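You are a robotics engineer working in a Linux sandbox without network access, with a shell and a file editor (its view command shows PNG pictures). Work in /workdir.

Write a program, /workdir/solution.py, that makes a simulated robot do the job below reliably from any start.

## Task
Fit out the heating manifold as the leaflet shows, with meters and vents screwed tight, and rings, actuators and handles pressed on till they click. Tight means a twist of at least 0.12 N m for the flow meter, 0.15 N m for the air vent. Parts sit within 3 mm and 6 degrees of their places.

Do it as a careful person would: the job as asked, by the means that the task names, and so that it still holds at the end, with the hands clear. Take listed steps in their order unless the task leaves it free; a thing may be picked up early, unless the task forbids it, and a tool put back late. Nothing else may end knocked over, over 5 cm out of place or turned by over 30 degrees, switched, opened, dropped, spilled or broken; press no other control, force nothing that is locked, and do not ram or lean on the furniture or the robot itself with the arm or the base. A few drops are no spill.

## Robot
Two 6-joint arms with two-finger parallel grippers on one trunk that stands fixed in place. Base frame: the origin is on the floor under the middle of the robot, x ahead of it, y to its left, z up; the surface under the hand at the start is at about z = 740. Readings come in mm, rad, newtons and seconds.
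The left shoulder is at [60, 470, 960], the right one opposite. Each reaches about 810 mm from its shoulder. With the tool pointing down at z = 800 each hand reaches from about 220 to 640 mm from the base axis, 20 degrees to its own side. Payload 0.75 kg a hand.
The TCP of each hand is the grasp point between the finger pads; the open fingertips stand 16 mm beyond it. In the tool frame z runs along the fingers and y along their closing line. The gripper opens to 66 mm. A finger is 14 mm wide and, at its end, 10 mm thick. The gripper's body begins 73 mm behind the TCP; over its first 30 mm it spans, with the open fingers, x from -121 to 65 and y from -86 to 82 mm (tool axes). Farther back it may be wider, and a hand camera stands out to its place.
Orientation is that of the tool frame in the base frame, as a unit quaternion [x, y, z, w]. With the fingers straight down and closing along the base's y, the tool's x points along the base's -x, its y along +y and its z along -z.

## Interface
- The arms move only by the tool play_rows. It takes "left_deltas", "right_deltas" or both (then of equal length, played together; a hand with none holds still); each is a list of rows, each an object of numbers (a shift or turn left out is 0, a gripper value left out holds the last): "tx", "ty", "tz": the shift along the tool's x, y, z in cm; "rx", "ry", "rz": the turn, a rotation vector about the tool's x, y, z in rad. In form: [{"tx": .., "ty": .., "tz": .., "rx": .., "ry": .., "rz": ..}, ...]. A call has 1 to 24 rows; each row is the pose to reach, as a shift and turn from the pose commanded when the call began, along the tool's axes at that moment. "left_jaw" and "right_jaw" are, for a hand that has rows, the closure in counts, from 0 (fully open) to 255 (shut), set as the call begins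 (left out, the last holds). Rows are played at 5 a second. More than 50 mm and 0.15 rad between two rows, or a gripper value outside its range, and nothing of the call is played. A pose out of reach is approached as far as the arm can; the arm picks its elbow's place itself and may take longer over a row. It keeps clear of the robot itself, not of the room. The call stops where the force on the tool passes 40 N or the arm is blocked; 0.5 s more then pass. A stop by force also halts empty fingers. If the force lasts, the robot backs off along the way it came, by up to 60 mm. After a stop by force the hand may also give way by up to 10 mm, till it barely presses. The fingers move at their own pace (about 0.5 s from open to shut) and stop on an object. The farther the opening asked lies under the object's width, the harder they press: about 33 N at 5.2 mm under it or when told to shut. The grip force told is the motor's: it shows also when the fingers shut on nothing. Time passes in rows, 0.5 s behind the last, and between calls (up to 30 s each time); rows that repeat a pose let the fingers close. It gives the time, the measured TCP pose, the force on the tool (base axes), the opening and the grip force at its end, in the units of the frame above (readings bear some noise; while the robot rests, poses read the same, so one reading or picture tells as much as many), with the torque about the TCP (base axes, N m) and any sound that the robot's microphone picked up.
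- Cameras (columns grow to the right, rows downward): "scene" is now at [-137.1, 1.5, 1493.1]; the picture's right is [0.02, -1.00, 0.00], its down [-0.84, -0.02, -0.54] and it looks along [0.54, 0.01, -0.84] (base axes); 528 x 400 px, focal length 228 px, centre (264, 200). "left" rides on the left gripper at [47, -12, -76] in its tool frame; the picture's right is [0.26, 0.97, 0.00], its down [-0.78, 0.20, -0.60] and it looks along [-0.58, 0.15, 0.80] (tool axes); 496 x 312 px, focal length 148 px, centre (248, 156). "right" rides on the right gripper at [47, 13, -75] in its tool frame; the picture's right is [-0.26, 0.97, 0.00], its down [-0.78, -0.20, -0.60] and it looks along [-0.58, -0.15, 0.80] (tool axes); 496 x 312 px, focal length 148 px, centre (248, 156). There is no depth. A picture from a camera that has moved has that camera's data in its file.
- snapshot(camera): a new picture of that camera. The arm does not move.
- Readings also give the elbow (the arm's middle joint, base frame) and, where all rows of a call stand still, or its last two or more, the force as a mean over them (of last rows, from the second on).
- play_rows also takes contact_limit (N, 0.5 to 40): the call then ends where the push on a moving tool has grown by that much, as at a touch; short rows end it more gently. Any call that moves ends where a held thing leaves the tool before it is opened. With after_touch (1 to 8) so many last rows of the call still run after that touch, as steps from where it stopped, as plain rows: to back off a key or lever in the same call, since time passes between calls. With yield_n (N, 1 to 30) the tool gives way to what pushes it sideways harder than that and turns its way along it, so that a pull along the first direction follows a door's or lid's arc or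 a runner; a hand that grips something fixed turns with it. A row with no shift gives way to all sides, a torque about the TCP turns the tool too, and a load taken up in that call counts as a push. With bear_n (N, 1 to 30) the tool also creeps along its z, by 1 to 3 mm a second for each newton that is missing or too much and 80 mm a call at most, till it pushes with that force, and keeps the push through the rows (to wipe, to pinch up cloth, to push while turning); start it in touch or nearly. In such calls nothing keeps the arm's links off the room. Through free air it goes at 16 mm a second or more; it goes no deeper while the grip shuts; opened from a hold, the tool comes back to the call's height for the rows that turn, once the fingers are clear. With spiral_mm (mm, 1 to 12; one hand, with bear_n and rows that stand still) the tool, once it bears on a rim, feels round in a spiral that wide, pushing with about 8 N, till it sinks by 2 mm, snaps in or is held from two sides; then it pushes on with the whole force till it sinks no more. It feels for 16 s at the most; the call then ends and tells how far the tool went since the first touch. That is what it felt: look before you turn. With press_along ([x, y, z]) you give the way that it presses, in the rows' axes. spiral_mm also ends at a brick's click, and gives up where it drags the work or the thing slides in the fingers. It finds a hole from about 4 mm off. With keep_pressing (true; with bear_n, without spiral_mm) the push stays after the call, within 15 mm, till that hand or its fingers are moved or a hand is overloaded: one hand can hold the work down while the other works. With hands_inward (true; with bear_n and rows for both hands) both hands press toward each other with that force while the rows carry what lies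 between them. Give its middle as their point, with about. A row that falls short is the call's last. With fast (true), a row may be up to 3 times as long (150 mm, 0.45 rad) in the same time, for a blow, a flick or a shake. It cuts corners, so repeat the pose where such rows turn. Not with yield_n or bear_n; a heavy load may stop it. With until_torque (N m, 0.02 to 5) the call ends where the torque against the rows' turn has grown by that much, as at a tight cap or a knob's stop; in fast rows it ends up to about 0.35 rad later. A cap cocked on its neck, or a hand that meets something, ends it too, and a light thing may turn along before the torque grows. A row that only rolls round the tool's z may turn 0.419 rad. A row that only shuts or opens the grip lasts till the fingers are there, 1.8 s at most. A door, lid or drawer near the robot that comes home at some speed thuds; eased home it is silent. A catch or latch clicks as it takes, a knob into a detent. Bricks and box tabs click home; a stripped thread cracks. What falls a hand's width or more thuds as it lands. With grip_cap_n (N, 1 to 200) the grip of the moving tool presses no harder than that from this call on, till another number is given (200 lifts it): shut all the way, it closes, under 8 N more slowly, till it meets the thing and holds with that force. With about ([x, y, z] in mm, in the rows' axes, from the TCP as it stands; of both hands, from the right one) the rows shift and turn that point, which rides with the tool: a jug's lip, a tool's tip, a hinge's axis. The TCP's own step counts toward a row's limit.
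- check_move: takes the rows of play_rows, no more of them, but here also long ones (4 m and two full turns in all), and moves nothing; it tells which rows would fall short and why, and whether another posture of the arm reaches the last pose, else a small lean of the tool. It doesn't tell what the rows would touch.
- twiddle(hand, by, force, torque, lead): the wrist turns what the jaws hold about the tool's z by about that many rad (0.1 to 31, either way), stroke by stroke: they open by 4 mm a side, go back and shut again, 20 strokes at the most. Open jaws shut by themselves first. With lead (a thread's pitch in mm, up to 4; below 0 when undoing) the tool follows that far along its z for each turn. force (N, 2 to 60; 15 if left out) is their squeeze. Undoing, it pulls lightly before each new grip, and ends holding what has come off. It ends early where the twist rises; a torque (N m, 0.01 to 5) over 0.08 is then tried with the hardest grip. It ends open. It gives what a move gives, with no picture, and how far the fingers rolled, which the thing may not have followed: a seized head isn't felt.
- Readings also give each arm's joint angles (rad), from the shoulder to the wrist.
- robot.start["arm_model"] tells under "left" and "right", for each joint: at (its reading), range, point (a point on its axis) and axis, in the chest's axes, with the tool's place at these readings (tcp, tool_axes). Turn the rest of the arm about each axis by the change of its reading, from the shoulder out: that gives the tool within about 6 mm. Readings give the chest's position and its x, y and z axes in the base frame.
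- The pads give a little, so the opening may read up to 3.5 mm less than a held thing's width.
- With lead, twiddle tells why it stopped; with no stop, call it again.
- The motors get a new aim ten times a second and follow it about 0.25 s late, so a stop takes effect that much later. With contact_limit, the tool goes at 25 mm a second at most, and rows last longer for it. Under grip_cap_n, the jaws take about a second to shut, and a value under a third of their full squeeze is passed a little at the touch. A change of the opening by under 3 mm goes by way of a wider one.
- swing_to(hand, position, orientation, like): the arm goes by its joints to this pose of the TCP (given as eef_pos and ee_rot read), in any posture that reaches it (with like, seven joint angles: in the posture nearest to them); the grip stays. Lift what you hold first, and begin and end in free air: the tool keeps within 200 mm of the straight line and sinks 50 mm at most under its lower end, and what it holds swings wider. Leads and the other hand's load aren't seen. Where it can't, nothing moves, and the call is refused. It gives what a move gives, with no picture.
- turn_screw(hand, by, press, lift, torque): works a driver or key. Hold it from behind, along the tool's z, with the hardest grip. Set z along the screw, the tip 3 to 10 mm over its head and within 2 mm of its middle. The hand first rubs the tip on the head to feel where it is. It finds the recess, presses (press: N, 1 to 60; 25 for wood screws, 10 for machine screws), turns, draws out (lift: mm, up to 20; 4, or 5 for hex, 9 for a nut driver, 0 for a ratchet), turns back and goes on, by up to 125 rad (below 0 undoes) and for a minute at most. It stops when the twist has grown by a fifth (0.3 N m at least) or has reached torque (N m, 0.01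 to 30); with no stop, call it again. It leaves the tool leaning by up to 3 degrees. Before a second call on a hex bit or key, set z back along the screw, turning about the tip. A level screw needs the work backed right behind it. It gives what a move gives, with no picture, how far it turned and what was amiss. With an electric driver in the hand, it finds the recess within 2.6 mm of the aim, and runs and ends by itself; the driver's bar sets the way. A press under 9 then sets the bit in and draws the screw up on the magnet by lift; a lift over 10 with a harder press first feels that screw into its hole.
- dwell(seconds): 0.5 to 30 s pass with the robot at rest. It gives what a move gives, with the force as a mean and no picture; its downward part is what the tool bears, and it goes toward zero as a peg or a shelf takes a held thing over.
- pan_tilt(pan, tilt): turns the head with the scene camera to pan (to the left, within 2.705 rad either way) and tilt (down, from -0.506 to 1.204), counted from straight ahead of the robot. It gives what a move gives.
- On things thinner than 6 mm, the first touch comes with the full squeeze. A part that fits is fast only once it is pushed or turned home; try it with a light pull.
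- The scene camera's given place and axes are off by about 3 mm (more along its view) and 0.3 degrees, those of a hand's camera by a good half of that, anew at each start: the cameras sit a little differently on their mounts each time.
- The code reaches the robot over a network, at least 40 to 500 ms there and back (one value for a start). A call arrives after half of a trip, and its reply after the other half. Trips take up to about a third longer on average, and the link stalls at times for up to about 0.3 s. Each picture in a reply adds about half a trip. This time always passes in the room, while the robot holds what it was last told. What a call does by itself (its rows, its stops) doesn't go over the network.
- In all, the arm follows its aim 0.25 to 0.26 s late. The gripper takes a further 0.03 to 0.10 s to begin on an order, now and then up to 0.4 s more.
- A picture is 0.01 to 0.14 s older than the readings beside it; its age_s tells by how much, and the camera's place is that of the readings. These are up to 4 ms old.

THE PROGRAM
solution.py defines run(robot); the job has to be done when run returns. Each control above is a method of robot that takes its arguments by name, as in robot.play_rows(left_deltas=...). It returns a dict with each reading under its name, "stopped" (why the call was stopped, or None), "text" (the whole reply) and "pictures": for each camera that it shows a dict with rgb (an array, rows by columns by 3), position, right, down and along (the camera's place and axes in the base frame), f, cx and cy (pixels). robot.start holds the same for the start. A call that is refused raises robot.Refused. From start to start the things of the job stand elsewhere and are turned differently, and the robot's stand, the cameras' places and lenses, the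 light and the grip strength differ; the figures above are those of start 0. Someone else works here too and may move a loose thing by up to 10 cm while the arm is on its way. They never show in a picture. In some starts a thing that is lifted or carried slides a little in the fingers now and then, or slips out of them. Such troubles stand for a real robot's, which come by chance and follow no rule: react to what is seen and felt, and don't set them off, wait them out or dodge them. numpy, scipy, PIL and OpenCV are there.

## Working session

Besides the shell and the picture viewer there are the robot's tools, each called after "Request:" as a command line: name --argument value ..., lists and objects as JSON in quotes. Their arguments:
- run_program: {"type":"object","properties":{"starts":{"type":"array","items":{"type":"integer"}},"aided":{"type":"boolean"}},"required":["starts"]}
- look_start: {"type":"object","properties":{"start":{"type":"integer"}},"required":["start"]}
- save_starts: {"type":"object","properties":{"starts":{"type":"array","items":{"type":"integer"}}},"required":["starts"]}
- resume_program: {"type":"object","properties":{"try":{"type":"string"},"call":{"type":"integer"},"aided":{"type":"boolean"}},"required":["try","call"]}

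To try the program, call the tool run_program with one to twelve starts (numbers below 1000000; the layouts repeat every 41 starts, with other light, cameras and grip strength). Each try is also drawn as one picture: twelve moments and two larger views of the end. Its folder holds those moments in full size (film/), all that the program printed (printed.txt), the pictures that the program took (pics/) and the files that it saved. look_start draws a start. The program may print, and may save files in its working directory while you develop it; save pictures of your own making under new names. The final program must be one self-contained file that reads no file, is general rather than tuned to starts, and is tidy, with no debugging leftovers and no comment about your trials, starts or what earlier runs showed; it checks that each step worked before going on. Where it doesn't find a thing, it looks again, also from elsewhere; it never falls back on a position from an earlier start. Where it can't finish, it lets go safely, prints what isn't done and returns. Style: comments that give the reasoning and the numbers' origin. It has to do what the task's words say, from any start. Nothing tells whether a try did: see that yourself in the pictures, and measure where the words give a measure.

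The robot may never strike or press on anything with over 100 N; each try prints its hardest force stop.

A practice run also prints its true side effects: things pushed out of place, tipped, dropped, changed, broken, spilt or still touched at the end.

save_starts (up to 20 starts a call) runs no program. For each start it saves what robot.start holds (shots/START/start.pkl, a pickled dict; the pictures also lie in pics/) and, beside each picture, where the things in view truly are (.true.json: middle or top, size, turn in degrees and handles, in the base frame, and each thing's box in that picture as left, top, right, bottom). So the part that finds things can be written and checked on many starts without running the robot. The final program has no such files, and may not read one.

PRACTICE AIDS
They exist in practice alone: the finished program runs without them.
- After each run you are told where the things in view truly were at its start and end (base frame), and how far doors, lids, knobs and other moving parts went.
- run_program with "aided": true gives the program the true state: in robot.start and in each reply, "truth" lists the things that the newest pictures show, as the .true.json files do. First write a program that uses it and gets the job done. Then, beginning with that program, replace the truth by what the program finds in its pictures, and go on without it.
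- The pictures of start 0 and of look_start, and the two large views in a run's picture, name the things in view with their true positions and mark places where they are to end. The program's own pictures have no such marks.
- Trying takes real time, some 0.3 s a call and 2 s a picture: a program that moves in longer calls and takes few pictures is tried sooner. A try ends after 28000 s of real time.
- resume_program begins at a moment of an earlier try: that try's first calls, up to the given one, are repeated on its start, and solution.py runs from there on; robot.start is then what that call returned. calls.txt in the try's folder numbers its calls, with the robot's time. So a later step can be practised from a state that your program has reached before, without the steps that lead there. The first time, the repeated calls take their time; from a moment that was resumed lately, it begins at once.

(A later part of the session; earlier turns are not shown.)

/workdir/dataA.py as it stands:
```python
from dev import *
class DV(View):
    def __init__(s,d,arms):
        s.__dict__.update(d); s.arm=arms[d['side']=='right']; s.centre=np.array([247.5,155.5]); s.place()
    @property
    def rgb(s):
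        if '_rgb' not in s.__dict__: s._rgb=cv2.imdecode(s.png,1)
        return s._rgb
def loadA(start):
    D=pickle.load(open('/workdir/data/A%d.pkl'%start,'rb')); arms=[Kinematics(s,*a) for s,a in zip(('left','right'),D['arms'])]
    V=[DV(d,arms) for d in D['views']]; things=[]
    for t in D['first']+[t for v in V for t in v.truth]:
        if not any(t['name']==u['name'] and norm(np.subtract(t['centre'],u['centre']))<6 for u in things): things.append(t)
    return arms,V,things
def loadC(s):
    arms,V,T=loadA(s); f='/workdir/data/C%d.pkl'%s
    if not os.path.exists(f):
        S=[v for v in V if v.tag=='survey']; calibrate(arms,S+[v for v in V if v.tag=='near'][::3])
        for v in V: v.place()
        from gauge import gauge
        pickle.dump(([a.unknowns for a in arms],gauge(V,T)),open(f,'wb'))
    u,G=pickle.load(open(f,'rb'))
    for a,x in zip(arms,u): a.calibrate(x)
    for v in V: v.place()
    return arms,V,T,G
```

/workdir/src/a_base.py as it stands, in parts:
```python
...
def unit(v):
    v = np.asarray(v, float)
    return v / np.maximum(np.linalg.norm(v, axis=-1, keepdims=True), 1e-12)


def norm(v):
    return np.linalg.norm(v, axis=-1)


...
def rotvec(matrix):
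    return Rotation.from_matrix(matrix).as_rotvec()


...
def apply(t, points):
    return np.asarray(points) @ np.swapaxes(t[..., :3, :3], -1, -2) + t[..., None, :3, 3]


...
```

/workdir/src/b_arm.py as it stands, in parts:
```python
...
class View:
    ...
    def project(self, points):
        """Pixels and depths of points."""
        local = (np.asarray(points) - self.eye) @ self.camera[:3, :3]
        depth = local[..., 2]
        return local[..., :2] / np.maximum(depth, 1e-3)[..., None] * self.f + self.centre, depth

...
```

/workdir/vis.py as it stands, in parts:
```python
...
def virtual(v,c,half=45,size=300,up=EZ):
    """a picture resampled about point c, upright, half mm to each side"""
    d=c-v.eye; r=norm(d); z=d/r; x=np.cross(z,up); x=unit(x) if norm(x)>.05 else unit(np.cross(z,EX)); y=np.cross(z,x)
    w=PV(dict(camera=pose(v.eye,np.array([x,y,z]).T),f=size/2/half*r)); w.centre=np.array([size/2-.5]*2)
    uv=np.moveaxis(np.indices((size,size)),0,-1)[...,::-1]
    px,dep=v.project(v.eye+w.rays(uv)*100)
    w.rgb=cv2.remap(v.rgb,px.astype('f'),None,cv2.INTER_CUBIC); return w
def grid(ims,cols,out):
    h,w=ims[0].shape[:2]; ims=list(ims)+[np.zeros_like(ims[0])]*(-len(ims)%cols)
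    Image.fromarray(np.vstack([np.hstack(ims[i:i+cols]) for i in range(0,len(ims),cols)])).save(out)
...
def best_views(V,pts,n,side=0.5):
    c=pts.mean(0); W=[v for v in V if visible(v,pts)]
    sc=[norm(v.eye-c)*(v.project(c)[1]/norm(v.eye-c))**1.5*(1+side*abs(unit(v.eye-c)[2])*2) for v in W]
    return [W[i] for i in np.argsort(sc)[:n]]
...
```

Request:
run_program --starts '[106,107,108,109,110,111,112,113,114,115,116,117]' --aided true

```text
start 106: the program ran to its end; ended at 394 s after 398 calls; force stops 0; side effects: none; picture: runs/019_start106/film.png
truly, at the start (base frame, mm): valve insert middle [338.0, -44.0, 755.0], turned -65.0 degrees; valve insert middle [306.0, 269.0, 755.0], turned -169.0 degrees; valve insert middle [361.0, 369.0, 755.0], turned -29.0 degrees; dial thermometer middle [559.0, 70.0, 771.0], turned -57.0 degrees; inlet cap middle [339.0, 217.0, 764.0], turned -57.0 degrees; dial thermometer middle [306.0, -18.0, 753.0], turned -125.0 degrees; inlet cap middle [450.0, 295.0, 764.0], turned -90.0 degrees; flow meter middle [608.0, 192.0, 776.0], turned 88.0 degrees; lock ring middle [297.0, 89.0, 746.0], turned 93.0 degrees; valve actuator middle [297.0, 138.0, 766.0], turned 91.0 degrees; flow meter middle [571.0, 361.0, 776.0], turned 70.0 degrees; valve actuator middle [645.0, 275.0, 766.0], turned -120.0 degrees; flow meter middle [513.0, -97.0, 750.0], turned -166.0 degrees; lock ring middle [455.0, 353.0, 746.0], turned -151.0 degrees; valve actuator middle [552.0, 294.0, 780.0], turned 136.0 degrees; air vent middle [447.0, -56.0, 773.0], turned 121.0 degrees
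truly, at the end (base frame, mm): brown site box front wall middle [321.0, 780.0, 741.0], turned to 0.0 degrees (shut 90.0, open 0.0); brown site box middle [404.0, 780.0, 741.0], turned -90.0 degrees; brown site box back wall middle [487.0, 780.0, 741.0], turned to -0.0 degrees (shut 90.0, open 0.0); brown site box left front ear middle [322.0, 898.0, 741.0], turned to -0.0 degrees (shut 90.0, open 0.0); brown site box left outer wall middle [404.0, 903.0, 741.0], turned to 0.0 degrees (shut 90.0, open 0.0)
truly, parts that move: brown site box right inner wall turns from 90 (shut) to 0 (open) degrees: 0 at the start, 0 to 0 on the way, 0 at the end; brown site box right front ear turns from 90 (shut) to 0 (open) degrees: -0 at the start, -0 to -0 on the way, -0 at the end; brown site box back wall turns from 90 (shut) to 0 (open) degrees: -0 at the start, -0 to -0 on the way, -0 at the end; brown site box front wall turns from 90 (shut) to 0 (open) degrees: 0 at the start, 0 to 0 on the way, 0 at the end; brown site box lid turns from 90 (shut) to 0 (open) degrees: -0 at the start, -0 to -0 on the way, -0 at the end; brown site box right wall top turns from 90 (shut) to 0 (open) degrees: 0 at the start, 0 to 0 on the way, 0 at the end; brown site box right outer wall turns from 90 (shut) to 0 (open) degrees: 0 at the start, 0 to 0 on the way, 0 at the end; brown site box right back ear turns from 90 (shut) to 0 (open) degrees: 0 at the start, 0 to 0 on the way, 0 at the end

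start 107: the program ran to its end; ended at 367 s after 412 calls; force stops 0; side effects: none; picture: runs/019_start107/film.png
truly, at the start (base frame, mm): valve insert middle [512.0, 110.0, 769.0], turned 27.0 degrees; valve insert middle [354.0, -17.0, 755.0], turned 151.0 degrees; valve insert middle [519.0, 44.0, 769.0], turned -138.0 degrees; dial thermometer middle [599.0, 308.0, 757.0], turned -137.0 degrees; inlet cap middle [464.0, 40.0, 764.0], turned -90.0 degrees; dial thermometer middle [412.0, -63.0, 771.0], turned 101.0 degrees; inlet cap middle [681.0, 131.0, 750.0], turned -64.0 degrees; flow meter middle [440.0, 157.0, 790.0], turned 128.0 degrees; lock ring middle [505.0, 309.0, 746.0], turned -120.0 degrees; valve actuator middle [587.0, 246.0, 780.0], turned -99.0 degrees; flow meter middle [373.0, 298.0, 776.0], turned 54.0 degrees; lock ring middle [681.0, 192.0, 746.0], turned 154.0 degrees; valve actuator middle [584.0, 178.0, 780.0], turned -67.0 degrees; flow meter middle [341.0, -77.0, 776.0], turned -20.0 degrees; lock ring middle [359.0, 34.0, 754.0], turned 78.0 degrees; valve actuator middle [429.0, 315.0, 766.0], turned 7.0 degrees
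truly, at the end (base frame, mm): brown site box middle [454.0, 730.0, 741.0], turned -90.0 degrees; brown site box left front ear middle [373.0, 848.0, 741.0], turned to -0.0 degrees (shut 90.0, open 0.0); brown site box back wall middle [537.0, 730.0, 741.0], turned to -0.0 degrees (shut 90.0, open 0.0); brown site box left outer wall middle [454.0, 853.0, 741.0], turned to 0.0 degrees (shut 90.0, open 0.0)
truly, parts that move: brown site box right inner wall turns from 90 (shut) to 0 (open) degrees: 0 at the start, 0 to 0 on the way, 0 at the end; brown site box right wall top turns from 90 (shut) to 0 (open) degrees: 0 at the start, 0 to 0 on the way, 0 at the end; brown site box right back ear turns from 90 (shut) to 0 (open) degrees: 0 at the start, 0 to 0 on the way, 0 at the end; brown site box right lid wing turns from 90 (shut) to 0 (open) degrees: 0 at the start, 0 to 0 on the way, 0 at the end; brown site box right outer wall turns from 90 (shut) to 0 (open) degrees: 0 at the start, 0 to 0 on the way, 0 at the end; brown site box right front ear turns from 90 (shut) to 0 (open) degrees: -0 at the start, -0 to -0 on the way, -0 at the end; brown site box back wall turns from 90 (shut) to 0 (open) degrees: -0 at the start, -0 to -0 on the way, -0 at the end; brown site box lid turns from 90 (shut) to 0 (open) degrees: -0 at the start, -0 to -0 on the way, -0 at the end

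start 108: the program ran to its end; ended at 468 s after 406 calls; force stops 0; side effects: none; picture: runs/019_start108/film.png
truly, at the start (base frame, mm): valve insert middle [524.0, 268.0, 769.0], turned -24.0 degrees; valve insert middle [381.0, 35.0, 769.0], turned 26.0 degrees; dial thermometer middle [481.0, 114.0, 766.0], turned -21.0 degrees; inlet cap middle [471.0, 357.0, 750.0], turned -148.0 degrees; dial thermometer middle [387.0, -39.0, 757.0], turned -22.0 degrees; inlet cap middle [574.0, 36.0, 764.0], turned 112.0 degrees; flow meter middle [627.0, 303.0, 776.0], turned -54.0 degrees; lock ring middle [410.0, 348.0, 746.0], turned 5.0 degrees; valve actuator middle [540.0, 174.0, 780.0], turned -175.0 degrees; flow meter middle [325.0, 238.0, 790.0], turned 158.0 degrees; lock ring middle [377.0, 269.0, 760.0], turned 4.0 degrees; valve actuator middle [352.0, 374.0, 766.0], turned 33.0 degrees; flow meter middle [378.0, 107.0, 790.0], turned 38.0 degrees; valve actuator middle [299.0, 296.0, 766.0], turned -67.0 degrees; air vent middle [555.0, 368.0, 773.0], turned 30.0 degrees; red wing handle middle [496.0, -58.0, 750.0], turned -18.0 degrees
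truly, at the end (base frame, mm): brown site box front wall middle [321.0, 780.0, 741.0], turned to 0.0 degrees (shut 90.0, open 0.0); brown site box middle [404.0, 780.0, 741.0], turned -90.0 degrees; brown site box back wall middle [487.0, 780.0, 741.0], turned to -0.0 degrees (shut 90.0, open 0.0); brown site box left front ear middle [323.0, 898.0, 741.0], turned to -0.0 degrees (shut 90.0, open 0.0); brown site box left outer wall middle [404.0, 903.0, 741.0], turned to 0.0 degrees (shut 90.0, open 0.0)
truly, parts that move: brown site box right inner wall turns from 90 (shut) to 0 (open) degrees: 0 at the start, 0 to 0 on the way, 0 at the end; brown site box right wall top turns from 90 (shut) to 0 (open) degrees: 0 at the start, 0 to 0 on the way, 0 at the end; brown site box right front ear turns from 90 (shut) to 0 (open) degrees: -0 at the start, -0 to -0 on the way, -0 at the end; brown site box right outer wall turns from 90 (shut) to 0 (open) degrees: 0 at the start, 0 to 0 on the way, 0 at the end; brown site box right lid wing turns from 90 (shut) to 0 (open) degrees: 0 at the start, 0 to 0 on the way, 0 at the end; brown site box right back ear turns from 90 (shut) to 0 (open) degrees: 0 at the start, 0 to 0 on the way, 0 at the end; brown site box lid turns from 90 (shut) to 0 (open) degrees: -0 at the start, -0 to -0 on the way, -0 at the end; brown site box back wall turns from 90 (shut) to 0 (open) degrees: -0 at the start, -0 to -0 on the way, -0 at the end

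start 109: the program ran to its end; ended at 568 s after 400 calls; force stops 0; side effects: none; picture: runs/019_start109/film.png
truly, at the start (base frame, mm): valve insert middle [439.0, 203.0, 755.0], turned 129.0 degrees; valve insert middle [382.0, 198.0, 755.0], turned -26.0 degrees; valve insert middle [422.0, 95.0, 770.0], turned -121.0 degrees; dial thermometer middle [534.0, 110.0, 771.0], turned 170.0 degrees; inlet cap middle [384.0, -63.0, 764.0], turned -42.0 degrees; dial thermometer middle [498.0, -98.0, 771.0], turned 48.0 degrees; inlet cap middle [312.0, -227.0, 750.0], turned 3.0 degrees; flow meter middle [463.0, 22.0, 790.0], turned -156.0 degrees; lock ring middle [295.0, -55.0, 746.0], turned 156.0 degrees; valve actuator middle [500.0, 218.0, 766.0], turned -129.0 degrees; flow meter middle [650.0, 34.0, 776.0], turned -122.0 degrees; lock ring middle [311.0, 83.0, 755.0], turned -99.0 degrees; valve actuator middle [644.0, 138.0, 766.0], turned 97.0 degrees; flow meter middle [607.0, 40.0, 776.0], turned -81.0 degrees; lock ring middle [328.0, 212.0, 746.0], turned -32.0 degrees; valve actuator middle [529.0, -2.0, 780.0], turned -13.0 degrees
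truly, at the end (base frame, mm): brown site box left front ear middle [323.0, 748.0, 741.0], turned to -0.0 degrees (shut 90.0, open 0.0); brown site box left outer wall middle [404.0, 753.0, 741.0], turned to 0.0 degrees (shut 90.0, open 0.0); brown site box left wall top middle [404.0, 782.0, 741.0], turned to 0.0 degrees (shut 90.0, open 0.0); brown site box left inner wall middle [404.0, 811.0, 741.0], turned to 0.0 degrees (shut 90.0, open 0.0); brown site box left back ear middle [485.0, 748.0, 741.0], turned to 0.0 degrees (shut 90.0, open 0.0); brown site box left lid wing middle [571.0, 738.0, 741.0], turned to 0.0 degrees (shut 90.0, open 0.0)
truly, parts that move: brown site box right inner wall turns from 90 (shut) to 0 (open) degrees: 0 at the start, 0 to 0 on the way, 0 at the end; brown site box right wall top turns from 90 (shut) to 0 (open) degrees: 0 at the start, 0 to 0 on the way, 0 at the end; brown site box right outer wall turns from 90 (shut) to 0 (open) degrees: 0 at the start, 0 to 0 on the way, 0 at the end; brown site box right front ear turns from 90 (shut) to 0 (open) degrees: -0 at the start, -0 to -0 on the way, -0 at the end; brown site box right back ear turns from 90 (shut) to 0 (open) degrees: 0 at the start, 0 to 0 on the way, 0 at the end; brown site box front wall turns from 90 (shut) to 0 (open) degrees: 0 at the start, 0 to 0 on the way, 0 at the end; brown site box back wall turns from 90 (shut) to 0 (open) degrees: -0 at the start, -0 to -0 on the way, -0 at the end; brown site box lid turns from 90 (shut) to 0 (open) degrees: -0 at the start, -0 to -0 on the way, -0 at the end

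start 110: the program ran to its end; ended at 488 s after 422 calls; force stops 0; side effects: none; picture: runs/019_start110/film.png
truly, at the start (base frame, mm): valve insert middle [466.0, 264.0, 769.0], turned 95.0 degrees; valve insert middle [659.0, 292.0, 755.0], turned 151.0 degrees; valve insert middle [378.0, 314.0, 755.0], turned -173.0 degrees; dial thermometer middle [597.0, 254.0, 771.0], turned 30.0 degrees; inlet cap middle [351.0, -119.0, 750.0], turned 142.0 degrees; dial thermometer middle [491.0, 176.0, 771.0], turned -30.0 degrees; inlet cap middle [409.0, 173.0, 764.0], turned 74.0 degrees; flow meter middle [541.0, 307.0, 776.0], turned 60.0 degrees; lock ring middle [360.0, 101.0, 754.0], turned -159.0 degrees; valve actuator middle [592.0, 160.0, 780.0], turned 138.0 degrees; flow meter middle [665.0, 151.0, 776.0], turned 15.0 degrees; lock ring middle [410.0, -99.0, 746.0], turned -165.0 degrees; valve actuator middle [672.0, 216.0, 766.0], turned 88.0 degrees; flow meter middle [343.0, 197.0, 776.0], turned 129.0 degrees; lock ring middle [540.0, -113.0, 746.0], turned -106.0 degrees; valve actuator middle [566.0, 23.0, 780.0], turned -64.0 degrees
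truly, at the end (base frame, mm): brown site box front wall middle [371.0, 730.0, 741.0], turned to 0.0 degrees (shut 90.0, open 0.0); brown site box middle [454.0, 730.0, 741.0], turned -90.0 degrees; brown site box left front ear middle [373.0, 848.0, 741.0], turned to -0.0 degrees (shut 90.0, open 0.0); brown site box back wall middle [537.0, 730.0, 741.0], turned to -0.0 degrees (shut 90.0, open 0.0); brown site box left outer wall middle [454.0, 853.0, 741.0], turned to 0.0 degrees (shut 90.0, open 0.0); brown site box left wall top middle [454.0, 882.0, 741.0], turned to 0.0 degrees (shut 90.0, open 0.0)
truly, parts that move: brown site box front wall turns from 90 (shut) to 0 (open) degrees: 0 at the start, 0 to 0 on the way, 0 at the end; brown site box right front ear turns from 90 (shut) to 0 (open) degrees: -0 at the start, -0 to -0 on the way, -0 at the end; brown site box left front ear turns from 90 (shut) to 0 (open) degrees: -0 at the start, -0 to -0 on the way, -0 at the end; brown site box right inner wall turns from 90 (shut) to 0 (open) degrees: 0 at the start, 0 to 0 on the way, 0 at the end; brown site box right wall top turns from 90 (shut) to 0 (open) degrees: 0 at the start, 0 to 0 on the way, 0 at the end; brown site box right outer wall turns from 90 (shut) to 0 (open) degrees: 0 at the start, 0 to 0 on the way, 0 at the end; brown site box right back ear turns from 90 (shut) to 0 (open) degrees: 0 at the start, 0 to 0 on the way, 0 at the end; brown site box back wall turns from 90 (shut) to 0 (open) degrees: -0 at the start, -0 to -0 on the way, -0 at the end

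start 111: the program ran to its end; ended at 430 s after 410 calls; force stops 0; side effects: none; picture: runs/019_start111/film.png
truly, at the start (base frame, mm): valve insert middle [539.0, 386.0, 751.0], turned 9.0 degrees; valve insert middle [374.0, 280.0, 769.0], turned 110.0 degrees; valve insert middle [440.0, -9.0, 755.0], turned 69.0 degrees; dial thermometer middle [522.0, 449.0, 759.0], turned 14.0 degrees; inlet cap middle [389.0, 220.0, 764.0], turned 58.0 degrees; dial thermometer middle [499.0, 93.0, 771.0], turned 71.0 degrees; inlet cap middle [387.0, 135.0, 764.0], turned -144.0 degrees; flow meter middle [360.0, 383.0, 776.0], turned -17.0 degrees; lock ring middle [454.0, 300.0, 760.0], turned 15.0 degrees; valve actuator middle [447.0, 429.0, 766.0], turned 97.0 degrees; flow meter middle [526.0, 245.0, 790.0], turned 1.0 degrees; lock ring middle [605.0, 429.0, 746.0], turned 87.0 degrees; valve actuator middle [660.0, 279.0, 766.0], turned -166.0 degrees; flow meter middle [627.0, 175.0, 790.0], turned 118.0 degrees; lock ring middle [535.0, -6.0, 746.0], turned 61.0 degrees; valve actuator middle [593.0, 264.0, 780.0], turned -122.0 degrees
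truly, at the end (base frame, mm): brown site box front wall middle [371.0, 830.0, 741.0], turned to 0.0 degrees (shut 90.0, open 0.0); brown site box middle [454.0, 830.0, 741.0], turned -90.0 degrees
truly, parts that move: brown site box right inner wall turns from 90 (shut) to 0 (open) degrees: 0 at the start, 0 to 0 on the way, 0 at the end; brown site box right outer wall turns from 90 (shut) to 0 (open) degrees: 0 at the start, 0 to 0 on the way, 0 at the end; brown site box right back ear turns from 90 (shut) to 0 (open) degrees: 0 at the start, 0 to 0 on the way, 0 at the end; brown site box right front ear turns from 90 (shut) to 0 (open) degrees: -0 at the start, -0 to -0 on the way, -0 at the end; brown site box right lid wing turns from 90 (shut) to 0 (open) degrees: 0 at the start, 0 to 0 on the way, 0 at the end; brown site box right wall top turns from 90 (shut) to 0 (open) degrees: 0 at the start, 0 to 0 on the way, 0 at the end; brown site box front wall turns from 90 (shut) to 0 (open) degrees: 0 at the start, 0 to 0 on the way, 0 at the end

start 112: the program ran to its end; ended at 399 s after 402 calls; force stops 0; side effects: none; picture: runs/019_start112/film.png
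truly, at the start (base frame, mm): valve insert middle [376.0, 224.0, 769.0], turned 68.0 degrees; valve insert middle [652.0, 264.0, 755.0], turned -66.0 degrees; valve insert middle [568.0, 34.0, 769.0], turned -95.0 degrees; dial thermometer middle [439.0, 195.0, 771.0], turned 94.0 degrees; inlet cap middle [308.0, -59.0, 750.0], turned 100.0 degrees; dial thermometer middle [435.0, -47.0, 757.0], turned 22.0 degrees; inlet cap middle [305.0, 9.0, 758.0], turned 66.0 degrees; flow meter middle [294.0, 323.0, 776.0], turned 162.0 degrees; lock ring middle [502.0, 36.0, 760.0], turned -88.0 degrees; valve actuator middle [431.0, 12.0, 780.0], turned 176.0 degrees; flow meter middle [508.0, -46.0, 776.0], turned 30.0 degrees; lock ring middle [310.0, 117.0, 754.0], turned -114.0 degrees; valve actuator middle [611.0, 198.0, 766.0], turned 101.0 degrees; flow meter middle [426.0, 139.0, 790.0], turned -69.0 degrees; lock ring middle [469.0, 345.0, 746.0], turned 68.0 degrees; valve actuator middle [606.0, 345.0, 766.0], turned -53.0 degrees
truly, at the end (base frame, mm): brown site box front wall middle [321.0, 780.0, 741.0], turned to 0.0 degrees (shut 90.0, open 0.0); brown site box middle [404.0, 780.0, 741.0], turned -90.0 degrees; brown site box back wall middle [487.0, 780.0, 741.0], turned to -0.0 degrees (shut 90.0, open 0.0); brown site box left front ear middle [322.0, 898.0, 741.0], turned to -0.0 degrees (shut 90.0, open 0.0); brown site box left outer wall middle [404.0, 903.0, 741.0], turned to 0.0 degrees (shut 90.0, open 0.0)
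truly, parts that move: brown site box right inner wall turns from 90 (shut) to 0 (open) degrees: 0 at the start, 0 to 0 on the way, 0 at the end; brown site box right wall top turns from 90 (shut) to 0 (open) degrees: 0 at the start, 0 to 0 on the way, 0 at the end; brown site box right outer wall turns from 90 (shut) to 0 (open) degrees: 0 at the start, 0 to 0 on the way, 0 at the end; brown site box right back ear turns from 90 (shut) to 0 (open) degrees: 0 at the start, 0 to 0 on the way, 0 at the end; brown site box right front ear turns from 90 (shut) to 0 (open) degrees: -0 at the start, -0 to -0 on the way, -0 at the end; brown site box right lid wing turns from 90 (shut) to 0 (open) degrees: 0 at the start, 0 to 0 on the way, 0 at the end; brown site box tuck flap turns from 90 (shut) to 0 (open) degrees: -0 at the start, -0 to -0 on the way, -0 at the end; brown site box lid turns from 90 (shut) to 0 (open) degrees: -0 at the start, -0 to -0 on the way, -0 at the end

start 113: the program ran to its end; ended at 423 s after 406 calls; force stops 0; side effects: none; picture: runs/019_start113/film.png
truly, at the start (base frame, mm): valve insert middle [391.0, 64.0, 769.0], turned -76.0 degrees; valve insert middle [396.0, -34.0, 769.0], turned -94.0 degrees; valve insert middle [293.0, -44.0, 751.0], turned -133.0 degrees; dial thermometer middle [488.0, 40.0, 773.0], turned -90.0 degrees; inlet cap middle [334.0, 123.0, 764.0], turned 158.0 degrees; dial thermometer middle [509.0, -94.0, 757.0], turned -120.0 degrees; inlet cap middle [406.0, -102.0, 750.0], turned 178.0 degrees; flow meter middle [574.0, 231.0, 790.0], turned 89.0 degrees; lock ring middle [312.0, 233.0, 755.0], turned -77.0 degrees; valve actuator middle [642.0, 194.0, 766.0], turned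 -55.0 degrees; flow meter middle [428.0, 204.0, 764.0], turned 85.0 degrees; lock ring middle [560.0, 68.0, 760.0], turned 100.0 degrees; valve actuator middle [580.0, 312.0, 766.0], turned -164.0 degrees; flow meter middle [580.0, 21.0, 790.0], turned 135.0 degrees; lock ring middle [487.0, 300.0, 746.0], turned -134.0 degrees; valve actuator middle [388.0, 318.0, 766.0], turned 31.0 degrees
truly, at the end (base frame, mm): brown site box front wall middle [321.0, 730.0, 741.0], turned to 0.0 degrees (shut 90.0, open 0.0); brown site box middle [404.0, 730.0, 741.0], turned -90.0 degrees; brown site box left front ear middle [323.0, 848.0, 741.0], turned to -0.0 degrees (shut 90.0, open 0.0); brown site box back wall middle [487.0, 730.0, 741.0], turned to -0.0 degrees (shut 90.0, open 0.0); brown site box left outer wall middle [404.0, 853.0, 741.0], turned to 0.0 degrees (shut 90.0, open 0.0); brown site box left wall top middle [404.0, 882.0, 741.0], turned to 0.0 degrees (shut 90.0, open 0.0); brown site box left back ear middle [485.0, 848.0, 741.0], turned to 0.0 degrees (shut 90.0, open 0.0); brown site box lid middle [569.0, 730.0, 741.0], turned to -0.0 degrees (shut 90.0, open 0.0); brown site box left inner wall middle [404.0, 911.0, 741.0], turned to 0.0 degrees (shut 90.0, open 0.0)
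truly, parts that move: brown site box right inner wall turns from 90 (shut) to 0 (open) degrees: 0 at the start, 0 to 0 on the way, 0 at the end; brown site box right wall top turns from 90 (shut) to 0 (open) degrees: 0 at the start, 0 to 0 on the way, 0 at the end; brown site box right outer wall turns from 90 (shut) to 0 (open) degrees: 0 at the start, 0 to 0 on the way, 0 at the end; brown site box right front ear turns from 90 (shut) to 0 (open) degrees: -0 at the start, -0 to -0 on the way, -0 at the end; brown site box right back ear turns from 90 (shut) to 0 (open) degrees: 0 at the start, 0 to 0 on the way, 0 at the end; brown site box right lid wing turns from 90 (shut) to 0 (open) degrees: 0 at the start, 0 to 0 on the way, 0 at the end; brown site box front wall turns from 90 (shut) to 0 (open) degrees: 0 at the start, 0 to 0 on the way, 0 at the end; brown site box back wall turns from 90 (shut) to 0 (open) degrees: -0 at the start, -0 to -0 on the way, -0 at the end

start 114: the program ran to its end; ended at 459 s after 400 calls; force stops 0; side effects: none; picture: runs/019_start114/film.png
truly, at the start (base frame, mm): valve insert middle [466.0, 187.0, 755.0], turned -125.0 degrees; valve insert middle [465.0, 77.0, 770.0], turned -165.0 degrees; valve insert middle [447.0, -113.0, 769.0], turned 14.0 degrees; dial thermometer middle [510.0, -40.0, 766.0], turned 6.0 degrees; inlet cap middle [381.0, -77.0, 764.0], turned -132.0 degrees; dial thermometer middle [622.0, 61.0, 757.0], turned -128.0 degrees; inlet cap middle [302.0, -103.0, 757.0], turned -1.0 degrees; flow meter middle [604.0, 211.0, 776.0], turned -84.0 degrees; lock ring middle [382.0, -134.0, 760.0], turned -11.0 degrees; valve actuator middle [640.0, 138.0, 766.0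], turned -130.0 degrees; flow meter middle [568.0, -4.0, 790.0], turned 96.0 degrees; lock ring middle [318.0, 203.0, 746.0], turned 90.0 degrees; valve actuator middle [360.0, 44.0, 780.0], turned -62.0 degrees; flow meter middle [294.0, 136.0, 776.0], turned 102.0 degrees; lock ring middle [415.0, 210.0, 746.0], turned -175.0 degrees; valve actuator middle [545.0, 123.0, 780.0], turned 80.0 degrees
truly, at the end (base frame, mm): brown site box left inner wall middle [404.0, 811.0, 741.0], turned to 0.0 degrees (shut 90.0, open 0.0)
truly, parts that move: brown site box right inner wall turns from 90 (shut) to 0 (open) degrees: 0 at the start, 0 to 0 on the way, 0 at the end; brown site box right wall top turns from 90 (shut) to 0 (open) degrees: 0 at the start, 0 to 0 on the way, 0 at the end; brown site box right outer wall turns from 90 (shut) to 0 (open) degrees: 0 at the start, 0 to 0 on the way, 0 at the end; brown site box right front ear turns from 90 (shut) to 0 (open) degrees: -0 at the start, -0 to -0 on the way, -0 at the end; brown site box right back ear turns from 90 (shut) to 0 (open) degrees: 0 at the start, 0 to 0 on the way, 0 at the end; brown site box right lid wing turns from 90 (shut) to 0 (open) degrees: 0 at the start, 0 to 0 on the way, 0 at the end; brown site box front wall turns from 90 (shut) to 0 (open) degrees: 0 at the start, 0 to 0 on the way, 0 at the end; brown site box back wall turns from 90 (shut) to 0 (open) degrees: -0 at the start, -0 to -0 on the way, -0 at the end

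start 115: the program ran to its end; ended at 539 s after 398 calls; force stops 0; side effects: none; picture: runs/019_start115/film.png
truly, at the start (base frame, mm): valve insert middle [299.0, 78.0, 751.0], turned -111.0 degrees; valve insert middle [445.0, 284.0, 769.0], turned 176.0 degrees; valve insert middle [585.0, -106.0, 751.0], turned -179.0 degrees; dial thermometer middle [488.0, 90.0, 773.0], turned -90.0 degrees; inlet cap middle [628.0, 239.0, 750.0], turned 178.0 degrees; dial thermometer middle [422.0, 9.0, 771.0], turned 84.0 degrees; inlet cap middle [305.0, -2.0, 758.0], turned 89.0 degrees; flow meter middle [461.0, 331.0, 776.0], turned -64.0 degrees; lock ring middle [338.0, 338.0, 746.0], turned -70.0 degrees; valve actuator middle [609.0, 336.0, 766.0], turned 38.0 degrees; flow meter middle [402.0, 307.0, 790.0], turned -28.0 degrees; lock ring middle [406.0, -57.0, 746.0], turned 102.0 degrees; valve actuator middle [539.0, 217.0, 780.0], turned 59.0 degrees; flow meter middle [395.0, 362.0, 776.0], turned 65.0 degrees; lock ring middle [310.0, 173.0, 754.0], turned 89.0 degrees; valve actuator middle [508.0, -57.0, 766.0], turned -121.0 degrees
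truly, at the end (base frame, mm): brown site box front wall middle [321.0, 780.0, 741.0], turned to 0.0 degrees (shut 90.0, open 0.0); brown site box middle [404.0, 780.0, 741.0], turned -90.0 degrees; brown site box back wall middle [487.0, 780.0, 741.0], turned to -0.0 degrees (shut 90.0, open 0.0); brown site box left front ear middle [322.0, 898.0, 741.0], turned to -0.0 degrees (shut 90.0, open 0.0); brown site box left outer wall middle [404.0, 903.0, 741.0], turned to 0.0 degrees (shut 90.0, open 0.0)
truly, parts that move: brown site box right inner wall turns from 90 (shut) to 0 (open) degrees: 0 at the start, 0 to 0 on the way, 0 at the end; brown site box right wall top turns from 90 (shut) to 0 (open) degrees: 0 at the start, 0 to 0 on the way, 0 at the end; brown site box right back ear turns from 90 (shut) to 0 (open) degrees: 0 at the start, 0 to 0 on the way, 0 at the end; brown site box right lid wing turns from 90 (shut) to 0 (open) degrees: 0 at the start, 0 to 0 on the way, 0 at the end; brown site box right outer wall turns from 90 (shut) to 0 (open) degrees: 0 at the start, 0 to 0 on the way, 0 at the end; brown site box right front ear turns from 90 (shut) to 0 (open) degrees: -0 at the start, -0 to -0 on the way, -0 at the end; brown site box front wall turns from 90 (shut) to 0 (open) degrees: 0 at the start, 0 to 0 on the way, 0 at the end; brown site box back wall turns from 90 (shut) to 0 (open) degrees: -0 at the start, -0 to -0 on the way, -0 at the end

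start 116: the program ran to its end; ended at 417 s after 410 calls; force stops 0; side effects: none; picture: runs/019_start116/film.png
truly, at the start (base frame, mm): valve insert middle [531.0, 213.0, 769.0], turned -72.0 degrees; valve insert middle [359.0, 170.0, 755.0], turned 134.0 degrees; valve insert middle [664.0, 187.0, 751.0], turned 70.0 degrees; dial thermometer middle [539.0, 65.0, 771.0], turned -136.0 degrees; inlet cap middle [395.0, 261.0, 750.0], turned -147.0 degrees; dial thermometer middle [465.0, 62.0, 771.0], turned 2.0 degrees; inlet cap middle [519.0, -142.0, 757.0], turned -172.0 degrees; flow meter middle [531.0, -31.0, 764.0], turned 80.0 degrees; lock ring middle [488.0, 267.0, 746.0], turned -77.0 degrees; valve actuator middle [416.0, 191.0, 780.0], turned 129.0 degrees; flow meter middle [541.0, -66.0, 764.0], turned -74.0 degrees; lock ring middle [514.0, 154.0, 760.0], turned 63.0 degrees; valve actuator middle [602.0, 238.0, 766.0], turned -104.0 degrees; flow meter middle [654.0, 127.0, 776.0], turned 50.0 degrees; lock ring middle [414.0, -1.0, 760.0], turned -5.0 degrees; valve actuator middle [604.0, 33.0, 780.0], turned -90.0 degrees
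truly, at the end (base frame, mm): brown site box front wall middle [371.0, 680.0, 741.0], turned to 0.0 degrees (shut 90.0, open 0.0); brown site box middle [454.0, 680.0, 741.0], turned -90.0 degrees; brown site box left front ear middle [372.0, 798.0, 741.0], turned to -0.0 degrees (shut 90.0, open 0.0); brown site box left outer wall middle [454.0, 803.0, 741.0], turned to 0.0 degrees (shut 90.0, open 0.0); brown site box back wall middle [537.0, 680.0, 741.0], turned to -0.0 degrees (shut 90.0, open 0.0); brown site box left wall top middle [454.0, 832.0, 741.0], turned to 0.0 degrees (shut 90.0, open 0.0); brown site box left inner wall middle [454.0, 861.0, 741.0], turned to 0.0 degrees (shut 90.0, open 0.0); brown site box left back ear middle [535.0, 798.0, 741.0], turned to 0.0 degrees (shut 90.0, open 0.0)
truly, parts that move: brown site box right front ear turns from 90 (shut) to 0 (open) degrees: -0 at the start, -0 to -0 on the way, -0 at the end; brown site box right inner wall turns from 90 (shut) to 0 (open) degrees: 0 at the start, 0 to 0 on the way, 0 at the end; brown site box right wall top turns from 90 (shut) to 0 (open) degrees: 0 at the start, 0 to 0 on the way, 0 at the end; brown site box right outer wall turns from 90 (shut) to 0 (open) degrees: 0 at the start, 0 to 0 on the way, 0 at the end; brown site box right back ear turns from 90 (shut) to 0 (open) degrees: 0 at the start, 0 to 0 on the way, 0 at the end; brown site box front wall turns from 90 (shut) to 0 (open) degrees: 0 at the start, 0 to 0 on the way, 0 at the end; brown site box right lid wing turns from 90 (shut) to 0 (open) degrees: 0 at the start, 0 to 0 on the way, 0 at the end; brown site box back wall turns from 90 (shut) to 0 (open) degrees: -0 at the start, -0 to -0 on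 the way, -0 at the end

start 117: the program ran to its end; ended at 412 s after 400 calls; force stops 0; side effects: none; picture: runs/019_start117/film.png
truly, at the start (base frame, mm): valve insert middle [300.0, 5.0, 755.0], turned 121.0 degrees; valve insert middle [406.0, 96.0, 770.0], turned -21.0 degrees; valve insert middle [289.0, -50.0, 755.0], turned -164.0 degrees; dial thermometer middle [488.0, 40.0, 773.0], turned -90.0 degrees; inlet cap middle [305.0, -115.0, 750.0], turned 28.0 degrees; dial thermometer middle [496.0, -104.0, 757.0], turned -35.0 degrees; inlet cap middle [414.0, -34.0, 764.0], turned -90.0 degrees; flow meter middle [301.0, 310.0, 776.0], turned 34.0 degrees; lock ring middle [617.0, 173.0, 746.0], turned 47.0 degrees; valve actuator middle [494.0, 285.0, 766.0], turned -161.0 degrees; flow meter middle [562.0, 291.0, 776.0], turned 152.0 degrees; lock ring middle [362.0, -106.0, 746.0], turned -79.0 degrees; valve actuator middle [347.0, 145.0, 780.0], turned -117.0 degrees; flow meter middle [469.0, 204.0, 790.0], turned 178.0 degrees; lock ring middle [349.0, 4.0, 760.0], turned -6.0 degrees; valve actuator middle [628.0, 271.0, 766.0], turned 52.0 degrees
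truly, at the end (base frame, mm): brown site box front wall middle [321.0, 730.0, 741.0], turned to 0.0 degrees (shut 90.0, open 0.0); brown site box middle [404.0, 730.0, 741.0], turned -90.0 degrees; brown site box left front ear middle [323.0, 848.0, 741.0], turned to -0.0 degrees (shut 90.0, open 0.0); brown site box back wall middle [487.0, 730.0, 741.0], turned to -0.0 degrees (shut 90.0, open 0.0); brown site box left outer wall middle [404.0, 853.0, 741.0], turned to 0.0 degrees (shut 90.0, open 0.0); brown site box left wall top middle [404.0, 882.0, 741.0], turned to 0.0 degrees (shut 90.0, open 0.0); brown site box left back ear middle [485.0, 848.0, 741.0], turned to 0.0 degrees (shut 90.0, open 0.0); brown site box lid middle [569.0, 730.0, 741.0], turned to -0.0 degrees (shut 90.0, open 0.0); brown site box left inner wall middle [404.0, 911.0, 741.0], turned to 0.0 degrees (shut 90.0, open 0.0)
truly, parts that move: brown site box right inner wall turns from 90 (shut) to 0 (open) degrees: 0 at the start, 0 to 0 on the way, 0 at the end; brown site box right lid wing turns from 90 (shut) to 0 (open) degrees: 0 at the start, 0 to 0 on the way, 0 at the end; brown site box right outer wall turns from 90 (shut) to 0 (open) degrees: 0 at the start, 0 to 0 on the way, 0 at the end; brown site box right back ear turns from 90 (shut) to 0 (open) degrees: 0 at the start, 0 to 0 on the way, 0 at the end; brown site box right front ear turns from 90 (shut) to 0 (open) degrees: -0 at the start, -0 to -0 on the way, -0 at the end; brown site box back wall turns from 90 (shut) to 0 (open) degrees: -0 at the start, -0 to -0 on the way, -0 at the end; brown site box right wall top turns from 90 (shut) to 0 (open) degrees: 0 at the start, 0 to 0 on the way, 0 at the end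; brown site box lid turns from 90 (shut) to 0 (open) degrees: -0 at the start, -0 to -0 on the way, -0 at the end
```

```bash
cd /workdir; cat /tmp/top.txt | head -30; tail -1 /tmp/top.txt; cat runs/019_start10[67]/log.txt; cat > t11.py <<'E'
from dataA import *
for s in range(100,118):
    arms,V,T,G=loadC(s)
    b=[t for t in T if t['name']=='manifold kit board'][0]; m=[t for t in T if t['name']=='heating manifold' or t['name']=='manifold']; l=[t for t in T if 'leaflet' in t['name']]
    print(s,G[:2,3].round(1),(rotvec(G[:3,:3])[2]/DEG).round(2),b['centre'],len([t for t in T if 'tilt' in t]),[(t['name'][-9:],t['tilt']) for t in T if t.get('tilt',0)>2])
print({t['name'] for t in T})
for t in T:
    if 'brown' not in t['name'] and not any(k in t['name'] for k in ('insert','ring','meter','actua','cap')): print(t)
E
time python t11.py
```

```text
   53 root     -51   0       0      0      0 S   0.0   0.0   0:00.00 irq/24-AC+
   54 root     -51   0       0      0      0 S   0.0   0.0   0:00.00 irq/25-AC+
   55 root      20   0       0      0      0 S   0.0   0.0   0:00.00 hwrng
   56 root       0 -20       0      0      0 I   0.0   0.0   0:00.00 kworker/1+
   57 root       0 -20       0      0      0 I   0.0   0.0   0:00.00 kworker/R+
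   58 root       0 -20       0      0      0 I   0.0   0.0   0:00.00 kworker/R+
   59 root       0 -20       0      0      0 I   0.0   0.0   0:00.00 kworker/R+
   60 root       0 -20       0      0      0 I   0.0   0.0   0:00.00 kworker/R+
  354 root       0 -20       0      0      0 I   0.0   0.0   0:00.00 kworker/R+
  365 root      20   0       0      0      0 S   0.0   0.0   0:00.00 jbd2/vdb-8
  366 root       0 -20       0      0      0 I   0.0   0.0   0:00.00 kworker/R+
  442 root      20   0    1396   1140   1040 S   0.0   0.0   0:00.44 memfd:sea+
  443 agent     20   0    5964   5012   3800 S   0.0   0.1   0:00.15 bash
 1061 root      20   0       0      0      0 I   0.0   0.0   0:00.00 kworker/u+
 1386 root      20   0       0      0      0 R   0.0   0.0   0:00.21 kworker/1+
 1545 root      20   0       0      0      0 I   0.0   0.0   0:00.76 kworker/0+
 2423 root      20   0       0      0      0 I   0.0   0.0   0:00.00 kworker/0+
 3049 root      20   0       0      0      0 I   0.0   0.0   0:00.00 kworker/1+
 3116 root      20   0       0      0      0 I   0.0   0.0   0:00.00 kworker/0+
 3148 agent     20   0    5260   4212   3704 S   0.0   0.1   0:00.00 sh
 3165 agent     20   0    5260   4180   3672 S   0.0   0.1   0:00.00 sh
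 3166 agent     20   0    7696   3284   2900 S   0.0   0.1   0:00.00 timeout
 3173 agent     20   0    5260   4180   3668 S   0.0   0.1   0:00.00 sh
 3174 agent     20   0    7696   3220   2840 S   0.0   0.1   0:00.00 timeout
 3185 agent     20   0    5260   4168   3660 S   0.0   0.1   0:00.00 sh
 3186 agent     20   0    7696   3208   2824 S   0.0   0.1   0:00.00 timeout
 3189 agent     20   0    5260   4236   3724 S   0.0   0.1   0:00.00 sh
 3190 agent     20   0    7696   3240   2856 S   0.0   0.1   0:00.00 timeout
 3197 root      20   0       0      0      0 I   0.0   0.0   0:00.00 kworker/1+
 3198 agent     20   0    5260   4188   3680 S   0.0   0.1   0:00.00 sh
310.2372585490627
time 439.9792912006378
time 435.4614839553833
100 [0.9 0.4] 0.46 [402.0, 95.0, 758.0] 27 [('low meter', 95), ('lock ring', 40)]
101 [0.6 8.7] -0.9 [402.0, 95.0, 758.0] 27 [(' actuator', 90), ('air vent', 85)]
102 [ 3.5 -5.5] 0.78 [452.0, 45.0, 758.0] 27 [('ng handle', 90)]
103 [-1.8 -1.2] -0.52 [502.0, 145.0, 758.0] 26 [('inlet cap', 34), ('air vent', 89)]
104 [ 5.1 -3.5] 0.37 [452.0, 95.0, 758.0] 27 []
105 [ 3.4 -4. ] 0.32 [452.0, 145.0, 758.0] 26 [('ve insert', 81), ('ermometer', 56), ('lock ring', 49)]
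106 [2.5 0.4] 0.25 [452.0, 145.0, 758.0] 27 [('ermometer', 55), ('low meter', 95)]
107 [5.  4.3] 0.39 [502.0, 95.0, 758.0] 26 [('lock ring', 39)]
108 [-3.3  1.6] -0.28 [452.0, 145.0, 758.0] 27 [('ermometer', 56)]
109 [ 2.7 -2.9] 1.4 [452.0, -5.0, 758.0] 27 [('ve insert', 6), ('lock ring', 45), ('ng handle', 90)]
110 [ 2.  -0.6] -0.0 [502.0, 95.0, 758.0] 26 [('lock ring', 41)]
111 [-5.4  2.6] -0.3 [502.0, 195.0, 758.0] 26 [('ve insert', 81), ('ermometer', 90), ('ng handle', 20)]
112 [-2.6 -0.1] 1.04 [452.0, 145.0, 758.0] 28 [('inlet cap', 28), ('lock ring', 41), ('ng handle', 90)]
113 [ 4.2 -2. ] 0.15 [452.0, 95.0, 758.0] 27 [('ve insert', 81), ('lock ring', 48), ('low meter', 95)]
114 [5.4 2.6] -0.7 [452.0, -5.0, 758.0] 27 [('ve insert', 6), ('ermometer', 56), ('inlet cap', 25), ('ng handle', 90)]
115 [1.7 0.3] 0.15 [452.0, 145.0, 758.0] 26 [('ve insert', 81), ('ve insert', 81), ('inlet cap', 27), ('lock ring', 41)]
116 [-5.5 -0.6] -0.5 [502.0, 45.0, 758.0] 26 [('ve insert', 81), ('inlet cap', 25), ('low meter', 95), ('low meter', 95)]
117 [ 0.7 -0.8] -0.75 [452.0, 95.0, 758.0] 27 [('ve insert', 6), ('ng handle', 90)]
{'clip pack', 'brown site box right wall top', 'brown site box lid', 'brown site box left inner wall', 'brown site box left front ear', 'brown site box left back ear', 'box leaflet', 'brown site box back wall', 'inlet cap', 'brown site box tuck flap', 'flow meter', 'manifold kit board', 'brown site box right lid wing', 'brown site box right outer wall', 'dial thermometer', 'lock ring', 'blue wing handle', 'brown site box front wall', 'valve actuator', 'brown site box right back ear', 'brown site box left outer wall', 'air vent', 'brown site box right inner wall', 'olive pack', 'brown site box', 'valve insert', 'manifold leaflet', 'red wing handle', 'heating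 manifold', 'brown site box left wall top', 'brown site box right front ear'}
{'name': 'red wing handle', 'centre': [419.0, 299.0, 750.0], 'size': [52.0, 13.0, 21.0], 'yaw': 4.0, 'tilt': 0, 'foot_top_z': [740.0, 761.0]}
{'name': 'air vent', 'centre': [524.0, -18.0, 787.0], 'size': [31.0, 31.0, 67.0], 'yaw': 93.0, 'tilt': 0, 'foot_top_z': [754.0, 821.0]}
{'name': 'clip pack', 'centre': [412.0, 440.0, 749.0], 'size': [70.0, 45.0, 18.0], 'yaw': -86.0, 'tilt': 0, 'foot_top_z': [740.0, 758.0]}
{'name': 'olive pack', 'centre': [522.0, 440.0, 749.0], 'size': [60.0, 42.0, 18.0], 'yaw': -86.0, 'tilt': 0, 'foot_top_z': [740.0, 758.0]}
{'name': 'manifold kit board', 'centre': [452.0, 95.0, 758.0], 'size': [340.0, 265.0, 37.0], 'yaw': -90.0, 'tilt': 0, 'foot_top_z': [740.0, 777.0]}
{'name': 'air vent', 'centre': [302.0, 71.0, 773.0], 'size': [31.0, 31.0, 67.0], 'yaw': -179.0, 'tilt': 0, 'foot_top_z': [740.0, 807.0]}
{'name': 'blue wing handle', 'centre': [429.0, -89.0, 747.0], 'size': [52.0, 13.0, 21.0], 'yaw': 1.0, 'tilt': 90, 'foot_top_z': [740.0, 753.0]}
{'name': 'manifold leaflet', 'centre': [705.0, -106.0, 873.0], 'size': [420.0, 193.0, 265.0], 'yaw': -92.0, 'tilt': 0, 'foot_top_z': [740.0, 1005.0]}
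{'name': 'heating manifold', 'centre': [452.0, -310.0, 801.0], 'size': [324.0, 190.0, 122.0], 'yaw': -90.0, 'tilt': 0, 'foot_top_z': [740.0, 862.0]}
{'name': 'box leaflet', 'centre': [786.0, 730.0, 873.0], 'size': [420.0, 193.0, 265.0], 'yaw': -90.0, 'tilt': 0, 'foot_top_z': [740.0, 1005.0]}
real	2m38.426s
user	2m54.295s
sys	0m3.295s
```

```bash
cd /workdir; cat > t12.py <<'E'
from dataA import *
from vis import *
C={}
for s in range(100,118):
    arms,V,T,G=loadC(s)
    for t in T:
        if 'tilt' not in t or 'brown' in t['name']: continue
        c=apply(G,[t['centre']])[0]; k=t['name'].replace('red ','').replace('blue ','')+('T' if t['tilt']>50 else '')
        for v in best_views(V,c+np.array([[25,0,0],[-25,0,0],[0,25,0],[0,-25,0],[0,0,30]]),2,side=1.0):
            r=norm(v.eye-c); C.setdefault(k,[]).append((r*(v.project(c)[1]/r)**1.5*(1+1.5*unit(v.eye-c)[2]),virtual(v,c,42 if k[:3] in('flo','air') else 32,170).rgb))
ims=[]
for k in ('flow meter','valve insert','valve actuator','air vent','dial thermometer','wing handle','lock ring','inlet cap'):
    a=[x[1] for x in sorted(C[k],key=lambda x:x[0])]; b=[x[1] for x in sorted(C.get(k+'T',[]),key=lambda x:x[0])][:5]
    ims+=a[:9-len(b)]+b
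grid(ims,9,'v/a.png')
E
python t12.py
```

```text
(no output)
```

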